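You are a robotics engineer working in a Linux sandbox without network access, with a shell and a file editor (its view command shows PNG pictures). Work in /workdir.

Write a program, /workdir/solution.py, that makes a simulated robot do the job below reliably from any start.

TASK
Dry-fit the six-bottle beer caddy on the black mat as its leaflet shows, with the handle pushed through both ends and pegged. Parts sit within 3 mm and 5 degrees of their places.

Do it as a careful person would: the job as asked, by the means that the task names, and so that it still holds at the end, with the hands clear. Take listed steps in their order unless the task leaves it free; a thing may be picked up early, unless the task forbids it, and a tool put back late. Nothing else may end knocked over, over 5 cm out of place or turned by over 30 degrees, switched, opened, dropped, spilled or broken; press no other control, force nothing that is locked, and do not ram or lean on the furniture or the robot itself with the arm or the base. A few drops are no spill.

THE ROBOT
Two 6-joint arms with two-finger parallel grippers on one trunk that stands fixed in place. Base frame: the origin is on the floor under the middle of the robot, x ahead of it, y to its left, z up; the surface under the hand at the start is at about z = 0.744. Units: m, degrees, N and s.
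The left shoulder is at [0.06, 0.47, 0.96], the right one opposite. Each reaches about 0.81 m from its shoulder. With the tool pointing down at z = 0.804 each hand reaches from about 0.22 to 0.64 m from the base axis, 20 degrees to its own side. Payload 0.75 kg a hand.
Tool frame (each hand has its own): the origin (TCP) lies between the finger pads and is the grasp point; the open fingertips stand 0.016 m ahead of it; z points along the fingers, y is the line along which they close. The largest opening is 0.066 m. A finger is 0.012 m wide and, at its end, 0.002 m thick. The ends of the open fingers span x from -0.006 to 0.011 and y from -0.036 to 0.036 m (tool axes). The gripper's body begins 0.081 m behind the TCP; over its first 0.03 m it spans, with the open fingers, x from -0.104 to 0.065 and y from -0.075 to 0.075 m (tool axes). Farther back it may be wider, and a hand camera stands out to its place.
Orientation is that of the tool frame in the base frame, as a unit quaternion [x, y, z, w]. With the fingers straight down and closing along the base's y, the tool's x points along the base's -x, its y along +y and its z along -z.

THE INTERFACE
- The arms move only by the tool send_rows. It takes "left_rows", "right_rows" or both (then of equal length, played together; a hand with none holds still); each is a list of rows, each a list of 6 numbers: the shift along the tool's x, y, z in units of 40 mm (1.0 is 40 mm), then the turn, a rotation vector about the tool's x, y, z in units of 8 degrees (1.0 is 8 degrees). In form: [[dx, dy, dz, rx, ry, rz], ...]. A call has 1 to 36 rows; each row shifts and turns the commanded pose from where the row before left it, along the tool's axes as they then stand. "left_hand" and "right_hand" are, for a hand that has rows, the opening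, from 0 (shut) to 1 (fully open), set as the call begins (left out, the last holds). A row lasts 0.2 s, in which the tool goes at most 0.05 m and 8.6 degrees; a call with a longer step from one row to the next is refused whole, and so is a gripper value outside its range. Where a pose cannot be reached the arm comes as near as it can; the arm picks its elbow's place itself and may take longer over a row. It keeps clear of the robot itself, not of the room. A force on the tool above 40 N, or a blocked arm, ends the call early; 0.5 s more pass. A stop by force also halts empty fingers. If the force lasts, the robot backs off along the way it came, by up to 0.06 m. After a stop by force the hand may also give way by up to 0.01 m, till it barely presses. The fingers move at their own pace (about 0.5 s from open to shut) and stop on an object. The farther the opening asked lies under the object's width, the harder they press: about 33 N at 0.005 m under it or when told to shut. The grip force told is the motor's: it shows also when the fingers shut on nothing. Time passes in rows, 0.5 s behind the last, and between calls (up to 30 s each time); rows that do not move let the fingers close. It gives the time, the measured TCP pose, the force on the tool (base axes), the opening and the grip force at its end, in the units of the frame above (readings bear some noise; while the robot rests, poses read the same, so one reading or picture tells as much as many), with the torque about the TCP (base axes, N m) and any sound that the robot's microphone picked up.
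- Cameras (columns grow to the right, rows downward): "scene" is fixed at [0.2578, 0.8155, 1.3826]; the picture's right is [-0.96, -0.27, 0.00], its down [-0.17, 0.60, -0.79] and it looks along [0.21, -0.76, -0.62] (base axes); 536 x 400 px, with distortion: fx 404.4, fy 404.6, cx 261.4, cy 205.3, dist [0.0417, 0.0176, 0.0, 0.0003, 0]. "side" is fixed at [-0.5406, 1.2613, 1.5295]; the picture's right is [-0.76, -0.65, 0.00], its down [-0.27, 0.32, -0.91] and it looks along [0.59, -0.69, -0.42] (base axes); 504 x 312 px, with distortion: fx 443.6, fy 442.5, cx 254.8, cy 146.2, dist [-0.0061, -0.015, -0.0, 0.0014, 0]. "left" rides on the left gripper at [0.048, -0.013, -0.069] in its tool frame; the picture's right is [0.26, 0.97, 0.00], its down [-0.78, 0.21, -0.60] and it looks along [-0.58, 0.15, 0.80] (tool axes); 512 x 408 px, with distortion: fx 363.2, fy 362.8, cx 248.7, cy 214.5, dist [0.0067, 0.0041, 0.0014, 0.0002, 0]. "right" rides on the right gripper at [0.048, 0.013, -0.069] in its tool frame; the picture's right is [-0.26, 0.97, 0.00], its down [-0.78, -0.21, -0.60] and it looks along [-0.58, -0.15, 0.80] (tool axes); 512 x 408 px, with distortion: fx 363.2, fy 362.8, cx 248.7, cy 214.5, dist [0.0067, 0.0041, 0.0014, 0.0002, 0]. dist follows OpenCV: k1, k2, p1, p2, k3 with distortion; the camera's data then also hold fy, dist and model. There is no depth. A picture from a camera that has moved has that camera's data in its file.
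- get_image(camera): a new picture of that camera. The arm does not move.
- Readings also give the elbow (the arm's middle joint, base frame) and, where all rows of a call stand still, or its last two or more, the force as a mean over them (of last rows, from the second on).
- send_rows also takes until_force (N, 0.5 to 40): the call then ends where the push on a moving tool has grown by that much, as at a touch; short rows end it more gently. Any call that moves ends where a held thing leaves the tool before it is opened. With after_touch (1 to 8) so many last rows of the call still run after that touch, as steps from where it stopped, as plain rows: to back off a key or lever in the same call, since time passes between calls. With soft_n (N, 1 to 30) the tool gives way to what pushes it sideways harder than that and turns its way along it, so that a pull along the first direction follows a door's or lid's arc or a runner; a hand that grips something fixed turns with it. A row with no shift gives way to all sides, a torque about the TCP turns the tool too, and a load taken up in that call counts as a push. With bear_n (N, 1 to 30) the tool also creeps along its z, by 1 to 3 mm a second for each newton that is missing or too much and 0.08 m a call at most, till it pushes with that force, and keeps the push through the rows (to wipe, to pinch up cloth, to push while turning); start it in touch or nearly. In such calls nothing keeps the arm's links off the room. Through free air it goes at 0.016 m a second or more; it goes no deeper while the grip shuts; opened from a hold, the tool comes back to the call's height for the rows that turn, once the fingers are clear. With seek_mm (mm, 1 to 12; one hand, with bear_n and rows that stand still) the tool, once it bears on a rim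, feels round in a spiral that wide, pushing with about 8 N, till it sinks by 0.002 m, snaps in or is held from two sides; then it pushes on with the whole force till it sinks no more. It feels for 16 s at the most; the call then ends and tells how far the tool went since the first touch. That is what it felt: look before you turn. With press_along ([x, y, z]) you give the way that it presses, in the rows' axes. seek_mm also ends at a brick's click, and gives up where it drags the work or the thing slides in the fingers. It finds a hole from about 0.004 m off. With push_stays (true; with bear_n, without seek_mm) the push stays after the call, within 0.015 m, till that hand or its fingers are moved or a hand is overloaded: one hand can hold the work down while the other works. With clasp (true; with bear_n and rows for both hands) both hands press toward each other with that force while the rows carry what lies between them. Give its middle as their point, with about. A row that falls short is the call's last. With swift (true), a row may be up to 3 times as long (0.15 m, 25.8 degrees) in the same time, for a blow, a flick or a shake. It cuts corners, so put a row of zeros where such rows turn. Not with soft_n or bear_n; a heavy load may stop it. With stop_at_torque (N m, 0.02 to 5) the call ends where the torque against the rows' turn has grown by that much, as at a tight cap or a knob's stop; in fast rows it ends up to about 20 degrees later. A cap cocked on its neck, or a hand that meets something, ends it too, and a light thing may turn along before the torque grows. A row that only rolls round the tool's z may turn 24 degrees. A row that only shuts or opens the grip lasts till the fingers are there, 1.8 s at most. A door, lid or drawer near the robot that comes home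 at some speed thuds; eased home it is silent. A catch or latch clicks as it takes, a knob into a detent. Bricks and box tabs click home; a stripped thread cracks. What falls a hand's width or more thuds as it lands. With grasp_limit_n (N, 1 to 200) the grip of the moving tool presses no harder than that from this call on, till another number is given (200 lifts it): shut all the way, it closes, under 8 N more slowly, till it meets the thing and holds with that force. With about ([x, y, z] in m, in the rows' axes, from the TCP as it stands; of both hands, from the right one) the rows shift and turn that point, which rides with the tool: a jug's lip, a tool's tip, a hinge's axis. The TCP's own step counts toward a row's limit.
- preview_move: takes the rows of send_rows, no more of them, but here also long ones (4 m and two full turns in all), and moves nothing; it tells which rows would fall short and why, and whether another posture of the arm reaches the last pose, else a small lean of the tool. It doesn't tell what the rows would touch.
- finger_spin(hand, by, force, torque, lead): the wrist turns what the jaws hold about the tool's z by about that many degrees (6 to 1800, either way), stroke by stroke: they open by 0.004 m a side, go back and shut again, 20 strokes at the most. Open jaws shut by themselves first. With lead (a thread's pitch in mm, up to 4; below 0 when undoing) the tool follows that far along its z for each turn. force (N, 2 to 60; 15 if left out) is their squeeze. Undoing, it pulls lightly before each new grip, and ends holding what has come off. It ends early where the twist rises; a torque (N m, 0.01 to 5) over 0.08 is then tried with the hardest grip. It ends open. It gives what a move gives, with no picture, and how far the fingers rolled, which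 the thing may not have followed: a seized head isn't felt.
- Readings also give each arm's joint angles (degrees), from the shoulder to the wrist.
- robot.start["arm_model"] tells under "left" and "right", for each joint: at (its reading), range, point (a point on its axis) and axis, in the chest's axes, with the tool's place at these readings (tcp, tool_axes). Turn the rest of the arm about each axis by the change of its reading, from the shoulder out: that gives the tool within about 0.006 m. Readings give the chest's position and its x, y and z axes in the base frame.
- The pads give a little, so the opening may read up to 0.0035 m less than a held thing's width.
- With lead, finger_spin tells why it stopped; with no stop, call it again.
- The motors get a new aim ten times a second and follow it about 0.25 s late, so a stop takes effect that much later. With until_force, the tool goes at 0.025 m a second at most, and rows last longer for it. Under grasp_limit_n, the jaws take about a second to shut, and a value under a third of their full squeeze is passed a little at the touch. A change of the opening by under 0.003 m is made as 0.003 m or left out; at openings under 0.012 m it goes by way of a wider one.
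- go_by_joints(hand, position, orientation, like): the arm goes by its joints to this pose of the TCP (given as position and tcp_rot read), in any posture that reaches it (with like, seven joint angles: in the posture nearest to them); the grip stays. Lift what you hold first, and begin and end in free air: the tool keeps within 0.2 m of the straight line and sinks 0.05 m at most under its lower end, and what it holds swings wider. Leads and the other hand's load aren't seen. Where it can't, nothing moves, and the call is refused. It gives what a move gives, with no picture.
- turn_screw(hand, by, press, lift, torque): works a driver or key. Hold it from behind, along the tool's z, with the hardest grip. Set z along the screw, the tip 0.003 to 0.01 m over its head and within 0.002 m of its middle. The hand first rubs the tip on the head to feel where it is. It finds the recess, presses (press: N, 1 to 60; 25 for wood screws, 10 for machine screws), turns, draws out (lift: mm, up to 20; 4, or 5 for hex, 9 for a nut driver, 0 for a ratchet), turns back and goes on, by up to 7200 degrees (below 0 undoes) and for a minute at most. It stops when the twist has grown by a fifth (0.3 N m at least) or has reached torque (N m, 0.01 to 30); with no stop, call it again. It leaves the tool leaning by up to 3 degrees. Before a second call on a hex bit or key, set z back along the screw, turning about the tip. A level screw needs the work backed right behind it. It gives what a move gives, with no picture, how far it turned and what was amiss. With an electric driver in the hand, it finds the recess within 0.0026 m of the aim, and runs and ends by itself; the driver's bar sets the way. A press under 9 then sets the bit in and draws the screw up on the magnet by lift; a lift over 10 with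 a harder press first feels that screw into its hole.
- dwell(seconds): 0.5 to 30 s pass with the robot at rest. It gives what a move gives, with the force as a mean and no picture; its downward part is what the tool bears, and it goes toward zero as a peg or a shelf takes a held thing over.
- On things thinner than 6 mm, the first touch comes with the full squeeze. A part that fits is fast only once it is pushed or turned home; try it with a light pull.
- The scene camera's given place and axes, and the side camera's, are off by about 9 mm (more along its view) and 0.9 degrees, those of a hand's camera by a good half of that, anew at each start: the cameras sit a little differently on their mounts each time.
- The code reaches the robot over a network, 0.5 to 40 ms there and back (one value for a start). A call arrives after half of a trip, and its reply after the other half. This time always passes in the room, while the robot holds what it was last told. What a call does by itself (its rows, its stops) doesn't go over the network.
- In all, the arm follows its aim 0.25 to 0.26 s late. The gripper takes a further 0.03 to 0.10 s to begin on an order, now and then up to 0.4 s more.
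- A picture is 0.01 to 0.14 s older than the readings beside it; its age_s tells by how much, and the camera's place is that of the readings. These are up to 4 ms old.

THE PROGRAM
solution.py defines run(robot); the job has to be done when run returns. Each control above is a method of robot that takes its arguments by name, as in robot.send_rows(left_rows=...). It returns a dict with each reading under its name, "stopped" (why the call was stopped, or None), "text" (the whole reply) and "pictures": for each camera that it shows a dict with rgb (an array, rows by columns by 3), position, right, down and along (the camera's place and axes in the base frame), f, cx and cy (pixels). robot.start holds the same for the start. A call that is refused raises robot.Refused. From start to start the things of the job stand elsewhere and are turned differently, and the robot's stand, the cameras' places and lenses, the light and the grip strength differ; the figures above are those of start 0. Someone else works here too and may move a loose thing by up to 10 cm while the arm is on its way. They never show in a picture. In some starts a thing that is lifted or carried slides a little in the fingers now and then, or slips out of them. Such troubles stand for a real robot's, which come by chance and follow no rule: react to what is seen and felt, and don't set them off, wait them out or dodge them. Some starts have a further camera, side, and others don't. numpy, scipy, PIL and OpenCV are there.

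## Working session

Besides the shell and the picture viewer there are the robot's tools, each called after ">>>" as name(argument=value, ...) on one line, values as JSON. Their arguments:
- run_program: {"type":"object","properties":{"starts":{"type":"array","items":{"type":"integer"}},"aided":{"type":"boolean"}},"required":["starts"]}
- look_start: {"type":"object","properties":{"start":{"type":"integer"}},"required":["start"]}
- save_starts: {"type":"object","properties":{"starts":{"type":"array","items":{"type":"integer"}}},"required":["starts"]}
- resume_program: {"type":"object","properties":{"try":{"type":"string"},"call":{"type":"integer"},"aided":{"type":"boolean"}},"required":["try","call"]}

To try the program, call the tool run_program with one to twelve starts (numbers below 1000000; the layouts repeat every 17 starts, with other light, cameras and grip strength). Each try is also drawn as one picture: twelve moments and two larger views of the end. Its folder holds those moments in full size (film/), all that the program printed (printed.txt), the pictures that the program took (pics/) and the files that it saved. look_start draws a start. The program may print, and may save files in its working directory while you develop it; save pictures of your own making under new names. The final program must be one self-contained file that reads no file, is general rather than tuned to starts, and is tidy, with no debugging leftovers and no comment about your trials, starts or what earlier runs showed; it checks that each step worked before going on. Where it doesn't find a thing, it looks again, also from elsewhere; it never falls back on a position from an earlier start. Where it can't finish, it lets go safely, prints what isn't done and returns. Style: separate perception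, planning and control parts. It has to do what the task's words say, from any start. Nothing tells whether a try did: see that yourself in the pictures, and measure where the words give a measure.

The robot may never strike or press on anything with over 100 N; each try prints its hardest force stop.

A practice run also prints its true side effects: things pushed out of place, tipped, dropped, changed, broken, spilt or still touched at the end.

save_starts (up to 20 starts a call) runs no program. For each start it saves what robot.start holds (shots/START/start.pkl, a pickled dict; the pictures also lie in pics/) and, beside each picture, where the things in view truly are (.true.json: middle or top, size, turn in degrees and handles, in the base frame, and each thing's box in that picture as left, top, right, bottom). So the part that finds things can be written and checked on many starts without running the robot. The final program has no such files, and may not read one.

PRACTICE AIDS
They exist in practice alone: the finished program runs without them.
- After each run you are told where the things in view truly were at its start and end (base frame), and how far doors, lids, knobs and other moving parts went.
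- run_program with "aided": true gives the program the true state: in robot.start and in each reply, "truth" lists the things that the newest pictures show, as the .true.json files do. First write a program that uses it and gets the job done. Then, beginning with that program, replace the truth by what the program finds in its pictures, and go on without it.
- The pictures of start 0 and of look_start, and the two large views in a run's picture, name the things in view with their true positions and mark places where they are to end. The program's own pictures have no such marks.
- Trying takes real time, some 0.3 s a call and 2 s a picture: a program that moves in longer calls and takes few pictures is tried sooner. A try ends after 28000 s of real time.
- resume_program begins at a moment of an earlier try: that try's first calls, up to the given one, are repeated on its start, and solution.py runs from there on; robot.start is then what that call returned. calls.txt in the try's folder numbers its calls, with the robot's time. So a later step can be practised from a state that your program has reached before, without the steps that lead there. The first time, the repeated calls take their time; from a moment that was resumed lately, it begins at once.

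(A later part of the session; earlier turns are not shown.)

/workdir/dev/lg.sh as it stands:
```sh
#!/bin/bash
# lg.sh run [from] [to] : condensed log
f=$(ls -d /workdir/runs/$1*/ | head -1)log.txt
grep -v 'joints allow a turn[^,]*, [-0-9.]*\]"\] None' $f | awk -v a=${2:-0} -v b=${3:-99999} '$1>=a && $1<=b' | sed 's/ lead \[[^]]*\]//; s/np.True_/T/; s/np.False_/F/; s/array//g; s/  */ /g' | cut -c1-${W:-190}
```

>>> run_program(starts=[212,213,214,215,216,217,218,219,220,221])

```text
start 212: the program ran to its end; ended at 1408 s after 721 calls; force stops 0; side effects: none; picture: runs/064_start212/film.png
truly, at the start (base frame, m): caddy floor middle [0.552, -0.002, 0.751], turned -90.0 degrees; end panel middle [0.505, -0.332, 0.874], turned 0.0 degrees; pale slat middle [0.419, 0.395, 0.763], turned 0.0 degrees; red slat middle [0.419, 0.226, 0.763], turned 0.0 degrees; pale slat middle [0.419, 0.311, 0.763], turned 0.0 degrees; top rail middle [0.35, -0.002, 0.757], turned -90.0 degrees; short divider middle [0.505, -0.207, 0.781], turned 0.0 degrees; handle peg middle [0.465, 0.165, 0.765], turned -91.0 degrees; end panel middle [0.505, -0.396, 0.874], turned 0.0 degrees; pale slat middle [0.419, 0.353, 0.763], turned 0.0 degrees; red slat middle [0.419, 0.185, 0.763], turned 0.0 degrees; pale slat middle [0.419, 0.269, 0.763], turned 0.0 degrees; top rail middle [0.41, -0.004, 0.757], turned -91.0 degrees; short divider middle [0.505, -0.267, 0.781], turned 0.0 degrees; handle peg middle [0.594, 0.372, 0.77], turned 114.0 degrees; long divider middle [0.335, -0.293, 0.786], turned -90.0 degrees
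truly, at the end (base frame, m): caddy floor middle [0.55, -0.004, 0.751], turned -94.0 degrees; end panel middle [0.542, -0.115, 0.872], turned -4.0 degrees; pale slat middle [0.474, 0.003, 0.837], turned 86.0 degrees; red slat middle [0.626, -0.009, 0.811], turned 86.0 degrees; pale slat middle [0.474, 0.002, 0.785], turned 86.0 degrees; top rail middle [0.465, 0.003, 0.855], turned -94.0 degrees; short divider middle [0.548, -0.039, 0.795], turned -4.0 degrees; handle peg middle [0.559, 0.124, 0.984], turned 96.0 degrees; end panel middle [0.558, 0.108, 0.872], turned 176.0 degrees; pale slat middle [0.626, -0.009, 0.837], turned 86.0 degrees; red slat middle [0.474, 0.003, 0.811], turned -94.0 degrees; pale slat middle [0.626, -0.009, 0.785], turned 86.0 degrees; top rail middle [0.634, -0.009, 0.855], turned -94.0 degrees; short divider middle [0.553, 0.033, 0.795], turned 176.0 degrees; handle peg middle [0.541, -0.13, 0.984], turned -99.0 degrees; long divider middle [0.55, -0.003, 0.792], turned 86.0 degrees
The caddy is assembled.
calls 721 wait 814 total 1554

start 213: the program ran to its end; ended at 1358 s after 747 calls; force stops 0; side effects: none; picture: runs/064_start213/film.png
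truly, at the start (base frame, m): caddy floor middle [0.552, -0.002, 0.751], turned -90.0 degrees; end panel middle [0.505, -0.332, 0.874], turned 0.0 degrees; pale slat middle [0.419, 0.395, 0.763], turned 0.0 degrees; red slat middle [0.419, 0.226, 0.763], turned 0.0 degrees; pale slat middle [0.419, 0.311, 0.763], turned 0.0 degrees; top rail middle [0.35, -0.002, 0.757], turned -90.0 degrees; short divider middle [0.505, -0.207, 0.781], turned 0.0 degrees; handle peg middle [0.584, 0.298, 0.772], turned 129.0 degrees; end panel middle [0.505, -0.396, 0.874], turned 0.0 degrees; pale slat middle [0.419, 0.353, 0.763], turned 0.0 degrees; red slat middle [0.481, 0.159, 0.754], turned 180.0 degrees; pale slat middle [0.419, 0.269, 0.763], turned 0.0 degrees; top rail middle [0.412, -0.002, 0.757], turned -90.0 degrees; short divider middle [0.505, -0.267, 0.781], turned 0.0 degrees; handle peg middle [0.265, 0.201, 0.766], turned -52.0 degrees; long divider middle [0.335, -0.293, 0.786], turned -90.0 degrees
truly, at the end (base frame, m): caddy floor middle [0.552, -0.003, 0.751], turned -93.0 degrees; end panel middle [0.545, -0.115, 0.872], turned -3.0 degrees; pale slat middle [0.475, 0.002, 0.837], turned 87.0 degrees; red slat middle [0.475, 0.002, 0.811], turned 87.0 degrees; pale slat middle [0.475, 0.002, 0.785], turned 87.0 degrees; top rail middle [0.467, 0.002, 0.855], turned -93.0 degrees; short divider middle [0.55, -0.039, 0.795], turned -3.0 degrees; handle peg middle [0.56, 0.124, 0.984], turned 143.0 degrees; end panel middle [0.558, 0.109, 0.872], turned 177.0 degrees; pale slat middle [0.627, -0.007, 0.837], turned 87.0 degrees; red slat middle [0.627, -0.007, 0.811], turned -93.0 degrees; pale slat middle [0.627, -0.007, 0.785], turned 87.0 degrees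; top rail middle [0.636, -0.008, 0.855], turned -93.0 degrees; short divider middle [0.554, 0.034, 0.795], turned -3.0 degrees; handle peg middle [0.544, -0.13, 0.984], turned -67.0 degrees; long divider middle [0.552, -0.002, 0.792], turned -93.0 degrees
Trouble: the handle has shifted too far in the fingers
Trouble: no way was found to bring the handle into its place
Trouble: no way was found to bring the handle into its place
Trouble: no way was found to bring the handle into its place
The caddy is assembled.
calls 747 wait 808 total 1430

start 214: the program ran to its end; ended at 1405 s after 715 calls; force stops 0; side effects: none; picture: runs/064_start214/film.png
truly, at the start (base frame, m): caddy floor middle [0.552, -0.002, 0.751], turned -90.0 degrees; end panel middle [0.505, -0.332, 0.874], turned 0.0 degrees; pale slat middle [0.419, 0.395, 0.763], turned 0.0 degrees; red slat middle [0.419, 0.226, 0.763], turned 0.0 degrees; pale slat middle [0.419, 0.311, 0.763], turned 0.0 degrees; top rail middle [0.347, -0.002, 0.757], turned -90.0 degrees; short divider middle [0.505, -0.207, 0.781], turned 0.0 degrees; handle peg middle [0.522, 0.423, 0.766], turned 19.0 degrees; end panel middle [0.505, -0.396, 0.874], turned 0.0 degrees; pale slat middle [0.419, 0.353, 0.763], turned 0.0 degrees; red slat middle [0.419, 0.185, 0.763], turned 0.0 degrees; pale slat middle [0.419, 0.269, 0.763], turned 0.0 degrees; top rail middle [0.406, 0.002, 0.757], turned -85.0 degrees; short divider middle [0.505, -0.267, 0.781], turned 0.0 degrees; handle peg middle [0.639, 0.206, 0.766], turned -126.0 degrees; long divider middle [0.335, -0.293, 0.786], turned -90.0 degrees
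truly, at the end (base frame, m): caddy floor middle [0.551, -0.002, 0.751], turned -94.0 degrees; end panel middle [0.544, -0.113, 0.872], turned -4.0 degrees; pale slat middle [0.475, 0.004, 0.837], turned 86.0 degrees; red slat middle [0.476, 0.004, 0.811], turned 86.0 degrees; pale slat middle [0.476, 0.004, 0.785], turned 86.0 degrees; top rail middle [0.467, 0.004, 0.856], turned -94.0 degrees; short divider middle [0.548, -0.037, 0.795], turned -4.0 degrees; handle peg middle [0.559, 0.125, 0.984], turned -21.0 degrees; end panel middle [0.558, 0.11, 0.872], turned 176.0 degrees; pale slat middle [0.627, -0.006, 0.837], turned -94.0 degrees; red slat middle [0.627, -0.006, 0.811], turned 86.0 degrees; pale slat middle [0.627, -0.007, 0.785], turned 86.0 degrees; top rail middle [0.635, -0.007, 0.856], turned -94.0 degrees; short divider middle [0.554, 0.035, 0.795], turned 176.0 degrees; handle peg middle [0.543, -0.129, 0.985], turned -86.0 degrees; long divider middle [0.551, -0.001, 0.792], turned 86.0 degrees
Trouble: the handle is not where it was
The caddy is assembled.
calls 715 wait 780 total 1513

start 215: the program ran to its end; ended at 1577 s after 803 calls; force stops 0; side effects: none; picture: runs/064_start215/film.png
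truly, at the start (base frame, m): caddy floor middle [0.552, -0.102, 0.751], turned -90.0 degrees; end panel middle [0.505, -0.432, 0.874], turned 0.0 degrees; pale slat middle [0.419, 0.295, 0.763], turned 0.0 degrees; red slat middle [0.419, 0.127, 0.763], turned 0.0 degrees; pale slat middle [0.419, 0.211, 0.763], turned 0.0 degrees; top rail middle [0.35, -0.102, 0.757], turned -90.0 degrees; short divider middle [0.505, -0.307, 0.781], turned 0.0 degrees; handle peg middle [0.6, 0.2, 0.77], turned -99.0 degrees; end panel middle [0.505, -0.496, 0.874], turned 0.0 degrees; pale slat middle [0.419, 0.253, 0.763], turned 0.0 degrees; red slat middle [0.419, 0.085, 0.763], turned 0.0 degrees; pale slat middle [0.419, 0.169, 0.763], turned 0.0 degrees; top rail middle [0.409, -0.102, 0.757], turned -93.0 degrees; short divider middle [0.505, -0.367, 0.781], turned 0.0 degrees; handle peg middle [0.477, 0.065, 0.765], turned -130.0 degrees; long divider middle [0.335, -0.393, 0.786], turned -90.0 degrees
truly, at the end (base frame, m): caddy floor middle [0.551, -0.103, 0.751], turned -94.0 degrees; end panel middle [0.544, -0.215, 0.872], turned -4.0 degrees; pale slat middle [0.475, -0.097, 0.837], turned 86.0 degrees; red slat middle [0.627, -0.107, 0.811], turned 86.0 degrees; pale slat middle [0.475, -0.097, 0.785], turned -94.0 degrees; top rail middle [0.467, -0.097, 0.855], turned 86.0 degrees; short divider middle [0.549, -0.138, 0.795], turned -4.0 degrees; handle peg middle [0.542, -0.23, 0.984], turned -57.0 degrees; end panel middle [0.558, 0.009, 0.872], turned 176.0 degrees; pale slat middle [0.627, -0.107, 0.837], turned 86.0 degrees; red slat middle [0.475, -0.097, 0.811], turned 86.0 degrees; pale slat middle [0.627, -0.108, 0.785], turned 86.0 degrees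; top rail middle [0.635, -0.108, 0.855], turned -94.0 degrees; short divider middle [0.553, -0.066, 0.795], turned -4.0 degrees; handle peg middle [0.559, 0.023, 0.984], turned -101.0 degrees; long divider middle [0.551, -0.102, 0.792], turned -94.0 degrees
Trouble: the end panel does not go in
Trouble: no way was found to bring the peg into its place
The caddy is assembled.
calls 803 wait 875 total 1590

start 216: the program ran to its end; ended at 2164 s after 1220 calls; force stops 0; side effects: none; picture: runs/064_start216/film.png
truly, at the start (base frame, m): caddy floor middle [0.546, -0.005, 0.751], turned -93.0 degrees; end panel middle [0.505, -0.332, 0.874], turned 0.0 degrees; pale slat middle [0.419, 0.395, 0.763], turned 0.0 degrees; red slat middle [0.419, 0.226, 0.763], turned 0.0 degrees; pale slat middle [0.381, 0.438, 0.753], turned 171.0 degrees; top rail middle [0.35, -0.002, 0.757], turned -90.0 degrees; short divider middle [0.505, -0.207, 0.781], turned 0.0 degrees; handle peg middle [0.544, 0.305, 0.77], turned 56.0 degrees; end panel middle [0.505, -0.396, 0.874], turned 0.0 degrees; pale slat middle [0.419, 0.353, 0.763], turned 0.0 degrees; red slat middle [0.419, 0.185, 0.763], turned 0.0 degrees; pale slat middle [0.419, 0.269, 0.763], turned 0.0 degrees; top rail middle [0.403, 0.003, 0.757], turned -90.0 degrees; short divider middle [0.505, -0.267, 0.781], turned 0.0 degrees; handle peg middle [0.661, 0.193, 0.766], turned 89.0 degrees; long divider middle [0.335, -0.293, 0.786], turned -90.0 degrees
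truly, at the end (base frame, m): caddy floor middle [0.553, -0.003, 0.751], turned -94.0 degrees; end panel middle [0.546, -0.115, 0.872], turned -4.0 degrees; pale slat middle [0.469, 0.002, 0.851], turned 82.0 degrees; red slat middle [0.477, 0.001, 0.811], turned 86.0 degrees; pale slat middle [0.478, 0.002, 0.785], turned -94.0 degrees; top rail middle [0.394, 0.15, 0.765], turned 90.0 degrees; short divider middle [0.551, -0.039, 0.795], turned -4.0 degrees; handle peg middle [0.544, 0.305, 0.77], turned 56.0 degrees; end panel middle [0.56, 0.108, 0.872], turned 176.0 degrees; pale slat middle [0.629, -0.009, 0.837], turned 86.0 degrees; red slat middle [0.629, -0.009, 0.811], turned 86.0 degrees; pale slat middle [0.629, -0.008, 0.785], turned 86.0 degrees; top rail middle [0.638, -0.009, 0.856], turned -94.0 degrees; short divider middle [0.555, 0.032, 0.795], turned 176.0 degrees; handle peg middle [0.661, 0.193, 0.766], turned 89.0 degrees; long divider middle [0.553, -0.004, 0.792], turned 86.0 degrees
Trouble: the pale slat does not go in
Trouble: the top rail has shifted too far in the fingers
Trouble: the top rail slipped out of the right hand
Trouble: the top rail does not go in
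Trouble: the top rail does not go in
Trouble: the top rail does not go in
Trouble: the top rail has shifted too far in the fingers
Trouble: the top rail does not go in
Trouble: the top rail slipped out of the right hand
Trouble: the top rail does not sit in its place
Trouble: the top rail slipped out of the right hand
Trouble: the top rail does not sit in its place
Trouble: the top rail does not go in
Trouble: the top rail does not go in
Trouble: the top rail does not go in
Giving up: too many tries have failed
Not done: one top rail is not fitted; one handle is not fitted; one peg is not fitted; one peg is not fitted
calls 1220 wait 1201 total 2165

start 217: the program ran to its end; ended at 1342 s after 726 calls; force stops 0; side effects: none; picture: runs/064_start217/film.png
truly, at the start (base frame, m): caddy floor middle [0.547, -0.004, 0.751], turned -94.0 degrees; end panel middle [0.505, -0.332, 0.874], turned 0.0 degrees; pale slat middle [0.539, 0.438, 0.748], turned -17.0 degrees; red slat middle [0.417, 0.228, 0.763], turned 0.0 degrees; pale slat middle [0.419, 0.311, 0.763], turned 0.0 degrees; top rail middle [0.35, -0.002, 0.757], turned -90.0 degrees; short divider middle [0.505, -0.207, 0.781], turned 0.0 degrees; handle peg middle [0.58, 0.33, 0.77], turned -52.0 degrees; end panel middle [0.505, -0.395, 0.874], turned 0.0 degrees; pale slat middle [0.419, 0.353, 0.763], turned 0.0 degrees; red slat middle [0.419, 0.185, 0.763], turned 0.0 degrees; pale slat middle [0.419, 0.269, 0.763], turned 0.0 degrees; top rail middle [0.402, 0.003, 0.757], turned -88.0 degrees; short divider middle [0.505, -0.267, 0.781], turned 0.0 degrees; handle peg middle [0.59, 0.213, 0.772], turned -90.0 degrees; long divider middle [0.335, -0.292, 0.786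], turned -90.0 degrees
truly, at the end (base frame, m): caddy floor middle [0.552, -0.002, 0.751], turned -94.0 degrees; end panel middle [0.543, -0.114, 0.872], turned -4.0 degrees; pale slat middle [0.476, 0.004, 0.837], turned 86.0 degrees; red slat middle [0.476, 0.004, 0.811], turned 86.0 degrees; pale slat middle [0.475, 0.004, 0.785], turned 86.0 degrees; top rail middle [0.467, 0.004, 0.855], turned -94.0 degrees; short divider middle [0.549, -0.038, 0.795], turned -4.0 degrees; handle peg middle [0.542, -0.129, 0.984], turned -45.0 degrees; end panel middle [0.56, 0.11, 0.872], turned 176.0 degrees; pale slat middle [0.627, -0.008, 0.837], turned 86.0 degrees; red slat middle [0.627, -0.007, 0.811], turned 86.0 degrees; pale slat middle [0.627, -0.007, 0.785], turned 86.0 degrees; top rail middle [0.636, -0.008, 0.855], turned -94.0 degrees; short divider middle [0.554, 0.034, 0.795], turned 176.0 degrees; handle peg middle [0.561, 0.124, 0.984], turned -51.0 degrees; long divider middle [0.552, -0.002, 0.792], turned 86.0 degrees
The caddy is assembled.
calls 726 wait 816 total 1426

start 218: the program ran to its end; ended at 1514 s after 779 calls; force stops 0; side effects: none; picture: runs/064_start218/film.png
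truly, at the start (base frame, m): caddy floor middle [0.552, 0.098, 0.751], turned -90.0 degrees; end panel middle [0.505, -0.232, 0.874], turned 0.0 degrees; pale slat middle [0.48, 0.547, 0.748], turned -155.0 degrees; red slat middle [0.419, 0.326, 0.763], turned 0.0 degrees; pale slat middle [0.419, 0.411, 0.763], turned 0.0 degrees; top rail middle [0.35, 0.098, 0.757], turned -90.0 degrees; short divider middle [0.505, -0.107, 0.781], turned 0.0 degrees; handle peg middle [0.408, 0.254, 0.766], turned -37.0 degrees; end panel middle [0.505, -0.296, 0.874], turned 0.0 degrees; pale slat middle [0.419, 0.452, 0.763], turned 0.0 degrees; red slat middle [0.419, 0.285, 0.763], turned 0.0 degrees; pale slat middle [0.419, 0.369, 0.763], turned 0.0 degrees; top rail middle [0.412, 0.098, 0.757], turned -90.0 degrees; short divider middle [0.505, -0.167, 0.781], turned 0.0 degrees; handle peg middle [0.331, 0.527, 0.766], turned 52.0 degrees; long divider middle [0.335, -0.193, 0.786], turned -90.0 degrees
truly, at the end (base frame, m): caddy floor middle [0.552, 0.097, 0.751], turned -87.0 degrees; end panel middle [0.558, -0.015, 0.872], turned 3.0 degrees; pale slat middle [0.476, 0.092, 0.837], turned -87.0 degrees; red slat middle [0.476, 0.092, 0.811], turned -87.0 degrees; pale slat middle [0.476, 0.092, 0.785], turned -87.0 degrees; top rail middle [0.467, 0.092, 0.855], turned -87.0 degrees; short divider middle [0.554, 0.06, 0.795], turned -176.0 degrees; handle peg middle [0.559, -0.03, 0.984], turned -7.0 degrees; end panel middle [0.545, 0.209, 0.872], turned -177.0 degrees; pale slat middle [0.628, 0.101, 0.837], turned -87.0 degrees; red slat middle [0.627, 0.101, 0.811], turned -87.0 degrees; pale slat middle [0.627, 0.101, 0.785], turned -87.0 degrees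; top rail middle [0.636, 0.102, 0.855], turned -87.0 degrees; short divider middle [0.55, 0.132, 0.795], turned -177.0 degrees; handle peg middle [0.544, 0.224, 0.984], turned 112.0 degrees; long divider middle [0.552, 0.097, 0.792], turned -87.0 degrees
Trouble: the end panel is not where it was
Trouble: the end panel is not where it was
Trouble: the end panel is not where it was
Trouble: the long divider is not where it was
Trouble: the pale slat is not where it was
Trouble: the handle does not sit in its place
Not done: one short divider sits 3.1 mm and 3.7 degrees off
calls 779 wait 868 total 1561

start 219: the program ran to its end; ended at 1694 s after 824 calls; force stops 0; side effects: none; picture: runs/064_start219/film.png
truly, at the start (base frame, m): caddy floor middle [0.552, -0.002, 0.751], turned -90.0 degrees; end panel middle [0.505, -0.332, 0.874], turned 0.0 degrees; pale slat middle [0.475, 0.446, 0.748], turned 17.0 degrees; red slat middle [0.419, 0.226, 0.763], turned 0.0 degrees; pale slat middle [0.419, 0.311, 0.763], turned 0.0 degrees; top rail middle [0.35, -0.002, 0.757], turned -90.0 degrees; short divider middle [0.505, -0.207, 0.781], turned 0.0 degrees; handle peg middle [0.34, 0.15, 0.766], turned -91.0 degrees; end panel middle [0.505, -0.396, 0.874], turned 0.0 degrees; pale slat middle [0.419, 0.353, 0.763], turned 0.0 degrees; red slat middle [0.419, 0.185, 0.763], turned 0.0 degrees; pale slat middle [0.419, 0.269, 0.763], turned 0.0 degrees; top rail middle [0.412, -0.002, 0.757], turned -90.0 degrees; short divider middle [0.505, -0.267, 0.781], turned 0.0 degrees; handle peg middle [0.665, 0.269, 0.766], turned 9.0 degrees; long divider middle [0.335, -0.293, 0.786], turned -90.0 degrees
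truly, at the end (base frame, m): caddy floor middle [0.551, -0.002, 0.751], turned -94.0 degrees; end panel middle [0.543, -0.114, 0.872], turned -4.0 degrees; pale slat middle [0.475, 0.004, 0.837], turned 86.0 degrees; red slat middle [0.627, -0.007, 0.811], turned -94.0 degrees; pale slat middle [0.475, 0.004, 0.785], turned 86.0 degrees; top rail middle [0.467, 0.005, 0.855], turned -94.0 degrees; short divider middle [0.549, -0.038, 0.795], turned -3.0 degrees; handle peg middle [0.541, -0.128, 0.984], turned 77.0 degrees; end panel middle [0.559, 0.11, 0.872], turned 176.0 degrees; pale slat middle [0.626, -0.007, 0.837], turned 86.0 degrees; red slat middle [0.475, 0.004, 0.811], turned -94.0 degrees; pale slat middle [0.627, -0.007, 0.785], turned 86.0 degrees; top rail middle [0.635, -0.008, 0.855], turned -94.0 degrees; short divider middle [0.554, 0.034, 0.795], turned 176.0 degrees; handle peg middle [0.56, 0.125, 0.984], turned -10.0 degrees; long divider middle [0.551, -0.001, 0.792], turned 86.0 degrees
Trouble: the red slat slipped out of the left hand
Trouble: no way was found to bring the red slat into its place
Trouble: the red slat slipped out of the left hand
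Trouble: the red slat slipped out of the left hand
Trouble: no red slat was found
The caddy is assembled.
calls 824 wait 836 total 1817

start 220: the program ran to its end; ended at 1260 s after 652 calls; force stops 0; side effects: none; picture: runs/064_start220/film.png
truly, at the start (base frame, m): caddy floor middle [0.552, -0.002, 0.751], turned -90.0 degrees; end panel middle [0.505, -0.332, 0.874], turned 0.0 degrees; pale slat middle [0.419, 0.395, 0.763], turned 0.0 degrees; red slat middle [0.419, 0.227, 0.763], turned 0.0 degrees; pale slat middle [0.419, 0.311, 0.763], turned 0.0 degrees; top rail middle [0.35, -0.002, 0.757], turned -90.0 degrees; short divider middle [0.505, -0.207, 0.781], turned 0.0 degrees; handle peg middle [0.571, 0.341, 0.77], turned 0.0 degrees; end panel middle [0.505, -0.395, 0.874], turned 0.0 degrees; pale slat middle [0.419, 0.353, 0.763], turned 0.0 degrees; red slat middle [0.419, 0.185, 0.763], turned 0.0 degrees; pale slat middle [0.419, 0.269, 0.763], turned 0.0 degrees; top rail middle [0.412, -0.002, 0.757], turned -90.0 degrees; short divider middle [0.505, -0.267, 0.781], turned 0.0 degrees; handle peg middle [0.653, 0.21, 0.766], turned 96.0 degrees; long divider middle [0.335, -0.292, 0.786], turned -90.0 degrees
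truly, at the end (base frame, m): caddy floor middle [0.551, -0.003, 0.751], turned -94.0 degrees; end panel middle [0.544, -0.115, 0.872], turned -4.0 degrees; pale slat middle [0.475, 0.003, 0.837], turned 86.0 degrees; red slat middle [0.475, 0.003, 0.811], turned 86.0 degrees; pale slat middle [0.475, 0.002, 0.785], turned 86.0 degrees; top rail middle [0.467, 0.003, 0.855], turned -94.0 degrees; short divider middle [0.548, -0.038, 0.795], turned -4.0 degrees; handle peg middle [0.543, -0.13, 0.984], turned -83.0 degrees; end panel middle [0.559, 0.109, 0.872], turned 176.0 degrees; pale slat middle [0.627, -0.008, 0.837], turned -94.0 degrees; red slat middle [0.627, -0.008, 0.811], turned 86.0 degrees; pale slat middle [0.627, -0.008, 0.785], turned 86.0 degrees; top rail middle [0.635, -0.009, 0.855], turned -94.0 degrees; short divider middle [0.553, 0.033, 0.795], turned 176.0 degrees; handle peg middle [0.56, 0.123, 0.984], turned 74.0 degrees; long divider middle [0.551, -0.003, 0.792], turned -94.0 degrees
Not done: one peg sits 3.1 mm and 1.0 degrees off
calls 652 wait 727 total 1443

start 221: the program ran to its end; ended at 1618 s after 877 calls; force stops 0; side effects: none; picture: runs/064_start221/film.png
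truly, at the start (base frame, m): caddy floor middle [0.552, -0.002, 0.751], turned -90.0 degrees; end panel middle [0.505, -0.332, 0.874], turned 0.0 degrees; pale slat middle [0.419, 0.395, 0.763], turned 0.0 degrees; red slat middle [0.419, 0.226, 0.763], turned 0.0 degrees; pale slat middle [0.419, 0.311, 0.763], turned 0.0 degrees; top rail middle [0.35, -0.002, 0.757], turned -90.0 degrees; short divider middle [0.505, -0.207, 0.781], turned 0.0 degrees; handle peg middle [0.581, 0.373, 0.77], turned -92.0 degrees; end panel middle [0.505, -0.396, 0.874], turned 0.0 degrees; pale slat middle [0.413, 0.436, 0.753], turned -4.0 degrees; red slat middle [0.419, 0.185, 0.763], turned 0.0 degrees; pale slat middle [0.419, 0.269, 0.763], turned 0.0 degrees; top rail middle [0.412, -0.002, 0.757], turned -90.0 degrees; short divider middle [0.505, -0.267, 0.781], turned 0.0 degrees; handle peg middle [0.586, 0.175, 0.77], turned 101.0 degrees; long divider middle [0.335, -0.293, 0.786], turned -90.0 degrees
truly, at the end (base frame, m): caddy floor middle [0.55, -0.002, 0.751], turned -95.0 degrees; end panel middle [0.541, -0.115, 0.872], turned -5.0 degrees; pale slat middle [0.475, 0.004, 0.837], turned 85.0 degrees; red slat middle [0.474, 0.004, 0.811], turned 85.0 degrees; pale slat middle [0.474, 0.004, 0.785], turned 85.0 degrees; top rail middle [0.466, 0.005, 0.856], turned -95.0 degrees; short divider middle [0.548, -0.038, 0.795], turned -5.0 degrees; handle peg middle [0.54, -0.128, 0.985], turned -16.0 degrees; end panel middle [0.559, 0.11, 0.872], turned 175.0 degrees; pale slat middle [0.626, -0.009, 0.837], turned 85.0 degrees; red slat middle [0.626, -0.009, 0.811], turned 85.0 degrees; pale slat middle [0.626, -0.009, 0.785], turned 85.0 degrees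; top rail middle [0.635, -0.009, 0.856], turned -95.0 degrees; short divider middle [0.554, 0.033, 0.795], turned -4.0 degrees; handle peg middle [0.561, 0.125, 0.985], turned 163.0 degrees; long divider middle [0.55, -0.003, 0.792], turned 85.0 degrees
Trouble: the end panel is not where it was
Trouble: the end panel is not where it was
Trouble: the end panel is not where it was
Trouble: the end panel is not where it was
Trouble: the end panel is not where it was
Trouble: the end panel is not where it was
Trouble: the end panel is not where it was
Trouble: the end panel is not where it was
Trouble: the end panel is not where it was
Trouble: the end panel is not where it was
Trouble: the end panel is not where it was
Trouble: the top rail slipped out of the right hand
Trouble: the peg has shifted too far in the fingers
Trouble: the handle does not sit in its place
The caddy is assembled.
calls 877 wait 949 total 1685
```

```bash
cd /workdir; grep -n "not where it was" runs/064_start221/log.txt | grep take | awk '{printf "%s ", $2}'; echo; grep "CHECKPOINT [234] " runs/064_start221/log.txt; a=$(grep "not where it was" runs/064_start221/log.txt | head -1 | awk '{print $1}'); W=210 dev/lg.sh 064_start221 $((a-3)) $((a+9)) | grep -vE "best|settle \["
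```

```text
85 90 96 101 106 110 116 121 126 132 136 
  50   196 CHECKPOINT 2 end panel 50
  74   227 CHECKPOINT 3 end panel 74
 173   392 CHECKPOINT 4 long divider 173
 82 236 glide -> right err [-0.1 -0.9 0. ] 0.3 F [ 2. 1. -11.] w 11.5
 82 236 plan -> [('right', 0.0), ('left', 0.9)]
 83 239 travel -> 5 corners q[ 55. 4. 89. 5. 57. -15.] right err [2. 2.3 0.4] 0.4 F [1. 1. 5.] w 11.5
 83 239 take end_panel1 left c[ 0. 0. 130.] tilt 75 head -112 q[45. 34. 82. 85. 63. 66.] cost 0.9
 84 240 travel -> 3 corners q[36. 27. 89. 82. 71. 65.] left err [-2.6 1.5 -1.6] 0.7 F [1. 0. 4.] w 65.5
 85 242 regain -> ('end_panel1', False)
 85 242 look -> left floor0 245/0.64 end_panel1 1941/0.47! long_divider0 580/0.37 short_divider1 74/0.54 top_rail0 596/0.58 top_rail1 551/0.46 handle0 196/0.84 | inhand [ 57.2 -0. -15. 0.5 -105.5 0.2]
 85 242 approach TROUBLE the end panel is not where it was
 85 242 take TROUBLE the end panel is not where it was
 85 242 recover 
 86 243 regain -> ('end_panel1', True)
 86 244 look -> right floor0 637/0.49 end_panel1 1030/0.41 red_slat0 447/0.66 red_slat1 465/0.60 pale_slat0 491/0.52 pale_slat1 353/0.61 pale_slat3 265/0.61 top_rail0 64/0.35 | inhand [ 60. 1. -13.5 1. -105.2 0
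 86 244 plan -> [('right', 0.0), ('left', 0.9)]
 87 246 travel -> 2 corners q[ 20. -22. 108. 0. 80. 20.] left err [-2.2 0.2 5.7] 0.6 F [ 9. -3. 4.] w 65.5
 88 246 travel -> 2 corners q[ 55. 14. 78. 11. 60. -21.] right err [ 0.3 -1.2 1. ] 0.3 F [-10. -13. -8.] w 11.5
 88 246 take end_panel1 left c[ 0. 0. 130.] tilt 75 head -109 q[41. 29. 92. 88. 63. 63.] cost 0.9
 89 248 travel -> 2 corners q[31. 23. 98. 83. 72. 63.] left err [ 0.7 1.4 -1.7] 0.5 F [-8. 6. 2.] w 65.5
 90 250 regain -> ('end_panel1', False)
 90 250 look -> left floor0 225/0.60 end_panel1 1853/0.46! long_divider0 557/0.29 short_divider0 127/0.61 short_divider1 201/0.55 top_rail0 468/0.56 top_rail1 674/0.50 handle0 219/0.88 | inhand [ 59.4 0.8 -13.5
 90 250 approach TROUBLE the end panel is not where it was
 90 250 take TROUBLE the end panel is not where it was
 90 250 recover 
 91 252 regain -> ('end_panel1', True)
 91 253 look -> right floor0 654/0.58 end_panel1 1013/0.45 red_slat0 234/0.75 red_slat1 370/0.67 pale_slat0 381/0.62 pale_slat1 378/0.60 pale_slat2 182/0.65 pale_slat3 356/0.59 peg1 61/0.54 | inhand [ 59.5 0.8 
 91 253 plan -> [('right', 0.0), ('left', 0.9)]
 92 255 travel -> 2 corners q[ 20. -22. 108. 0. 80. 20.] left err [-0.9 -0.1 3.6] 0.7 F [ 8. -4. 2.] w 65.5
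 93 256 travel -> 2 corners q[ 59. 15. 78. 8. 57. -15.] right err [-2.7 1.4 1. ] 0.6 F [1. 2. 5.] w 11.5
 93 256 take end_panel1 left c[ 0. 0. 130.] tilt 75 head -109 q[ 40. 25. 101. 90. 64. 58.] cost 0.9
```

```bash
cd /workdir; ls; wc -l src/*; cat dev/cfg; ls runs | tail -15
```

```text
build.py
dev
grid.py
mont.py
pics
runs
shots
sol_dev_028.py
sol_dev_033.py
sol_dev_035.py
sol_dev_037.py
sol_dev_040.py
solution.py
src
src_bak_ctx10
src_bak_ctx11
src_bak_ctx12
src_bak_ctx13
src_bak_ctx14
src_bak_ctx15
src_bak_ctx16
src_bak_ctx17
src_bak_ctx19
src_bak_ctx6
src_bak_ctx7
src_bak_ctx8
src_bak_ctx9
start0
up.py
v
   124 src/a_math.py
   236 src/b_shape.py
   119 src/bb_robot.py
   133 src/bc_kit.py
   194 src/c_view.py
   363 src/d_belief.py
   311 src/e_track.py
   204 src/f_find.py
   157 src/g_space.py
   281 src/h_fit.py
   314 src/i_grip.py
   133 src/j_look.py
   182 src/k_drive.py
   172 src/l_crew.py
   403 src/m_work.py
   184 src/n_job.py
  3510 total
dict()
063_start207
063_start208
063_start209
063_start210
063_start211
064_start212
064_start213
064_start214
064_start215
064_start216
064_start217
064_start218
064_start219
064_start220
064_start221
```

```bash
cd /workdir; W=200 dev/lg.sh 064_start221 78 92 | head -70
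```

```text
 78 232 glide -> right err [-0.5 -0.9 0.3] 0.3 F [-1. -0. 4.] w 40.0
 79 234 regain -> ('end_panel1', False)
 79 234 look -> right end_panel1 1601/0.51!
 80 235 glide -> right err [0.3 0.2 0.6] 0.2 F [-9. -1. 1.] w 40.0
 80 235 settle [ 0.5 -0.2 0.4 0.1 -0.1 -0. ]
 80 235 settle -> [ 0.5 -0.2 0.4 0.1 -0.1 -0. ]
 81 235 take -> [-1.3 -0. -0. 0. -0.1 -0. ]
 82 236 glide -> right err [-0.1 -0.9 0. ] 0.3 F [ 2. 1. -11.] w 11.5
 82 236 plan -> [('right', 0.0), ('left', 0.9)]
 83 239 travel -> 5 corners q[ 55. 4. 89. 5. 57. -15.] right err [2. 2.3 0.4] 0.4 F [1. 1. 5.] w 11.5
 83 239 take end_panel1 left c[ 0. 0. 130.] tilt 75 head -112 q[45. 34. 82. 85. 63. 66.] cost 0.9
 84 240 travel -> 3 corners q[36. 27. 89. 82. 71. 65.] left err [-2.6 1.5 -1.6] 0.7 F [1. 0. 4.] w 65.5
 85 242 regain -> ('end_panel1', False)
 85 242 look -> left floor0 245/0.64 end_panel1 1941/0.47! long_divider0 580/0.37 short_divider1 74/0.54 top_rail0 596/0.58 top_rail1 551/0.46 handle0 196/0.84 | inhand [ 57.2 -0. -15. 0.5 -105.5 0.2]
 85 242 approach TROUBLE the end panel is not where it was
 85 242 take TROUBLE the end panel is not where it was
 85 242 recover 
 86 243 regain -> ('end_panel1', True)
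 86 244 look -> right floor0 637/0.49 end_panel1 1030/0.41 red_slat0 447/0.66 red_slat1 465/0.60 pale_slat0 491/0.52 pale_slat1 353/0.61 pale_slat3 265/0.61 top_rail0 64/0.35 | inhand [ 60. 1. -13.5 1
 86 244 plan -> [('right', 0.0), ('left', 0.9)]
 87 246 travel -> 2 corners q[ 20. -22. 108. 0. 80. 20.] left err [-2.2 0.2 5.7] 0.6 F [ 9. -3. 4.] w 65.5
 88 246 travel -> 2 corners q[ 55. 14. 78. 11. 60. -21.] right err [ 0.3 -1.2 1. ] 0.3 F [-10. -13. -8.] w 11.5
 88 246 take end_panel1 left c[ 0. 0. 130.] tilt 75 head -109 q[41. 29. 92. 88. 63. 63.] cost 0.9
 89 248 travel -> 2 corners q[31. 23. 98. 83. 72. 63.] left err [ 0.7 1.4 -1.7] 0.5 F [-8. 6. 2.] w 65.5
 90 250 regain -> ('end_panel1', False)
 90 250 look -> left floor0 225/0.60 end_panel1 1853/0.46! long_divider0 557/0.29 short_divider0 127/0.61 short_divider1 201/0.55 top_rail0 468/0.56 top_rail1 674/0.50 handle0 219/0.88 | inhand [ 59.4
 90 250 approach TROUBLE the end panel is not where it was
 90 250 take TROUBLE the end panel is not where it was
 90 250 recover 
 91 252 regain -> ('end_panel1', True)
 91 253 look -> right floor0 654/0.58 end_panel1 1013/0.45 red_slat0 234/0.75 red_slat1 370/0.67 pale_slat0 381/0.62 pale_slat1 378/0.60 pale_slat2 182/0.65 pale_slat3 356/0.59 peg1 61/0.54 | inhand [
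 91 253 plan -> [('right', 0.0), ('left', 0.9)]
 92 255 travel -> 2 corners q[ 20. -22. 108. 0. 80. 20.] left err [-0.9 -0.1 3.6] 0.7 F [ 8. -4. 2.] w 65.5
```

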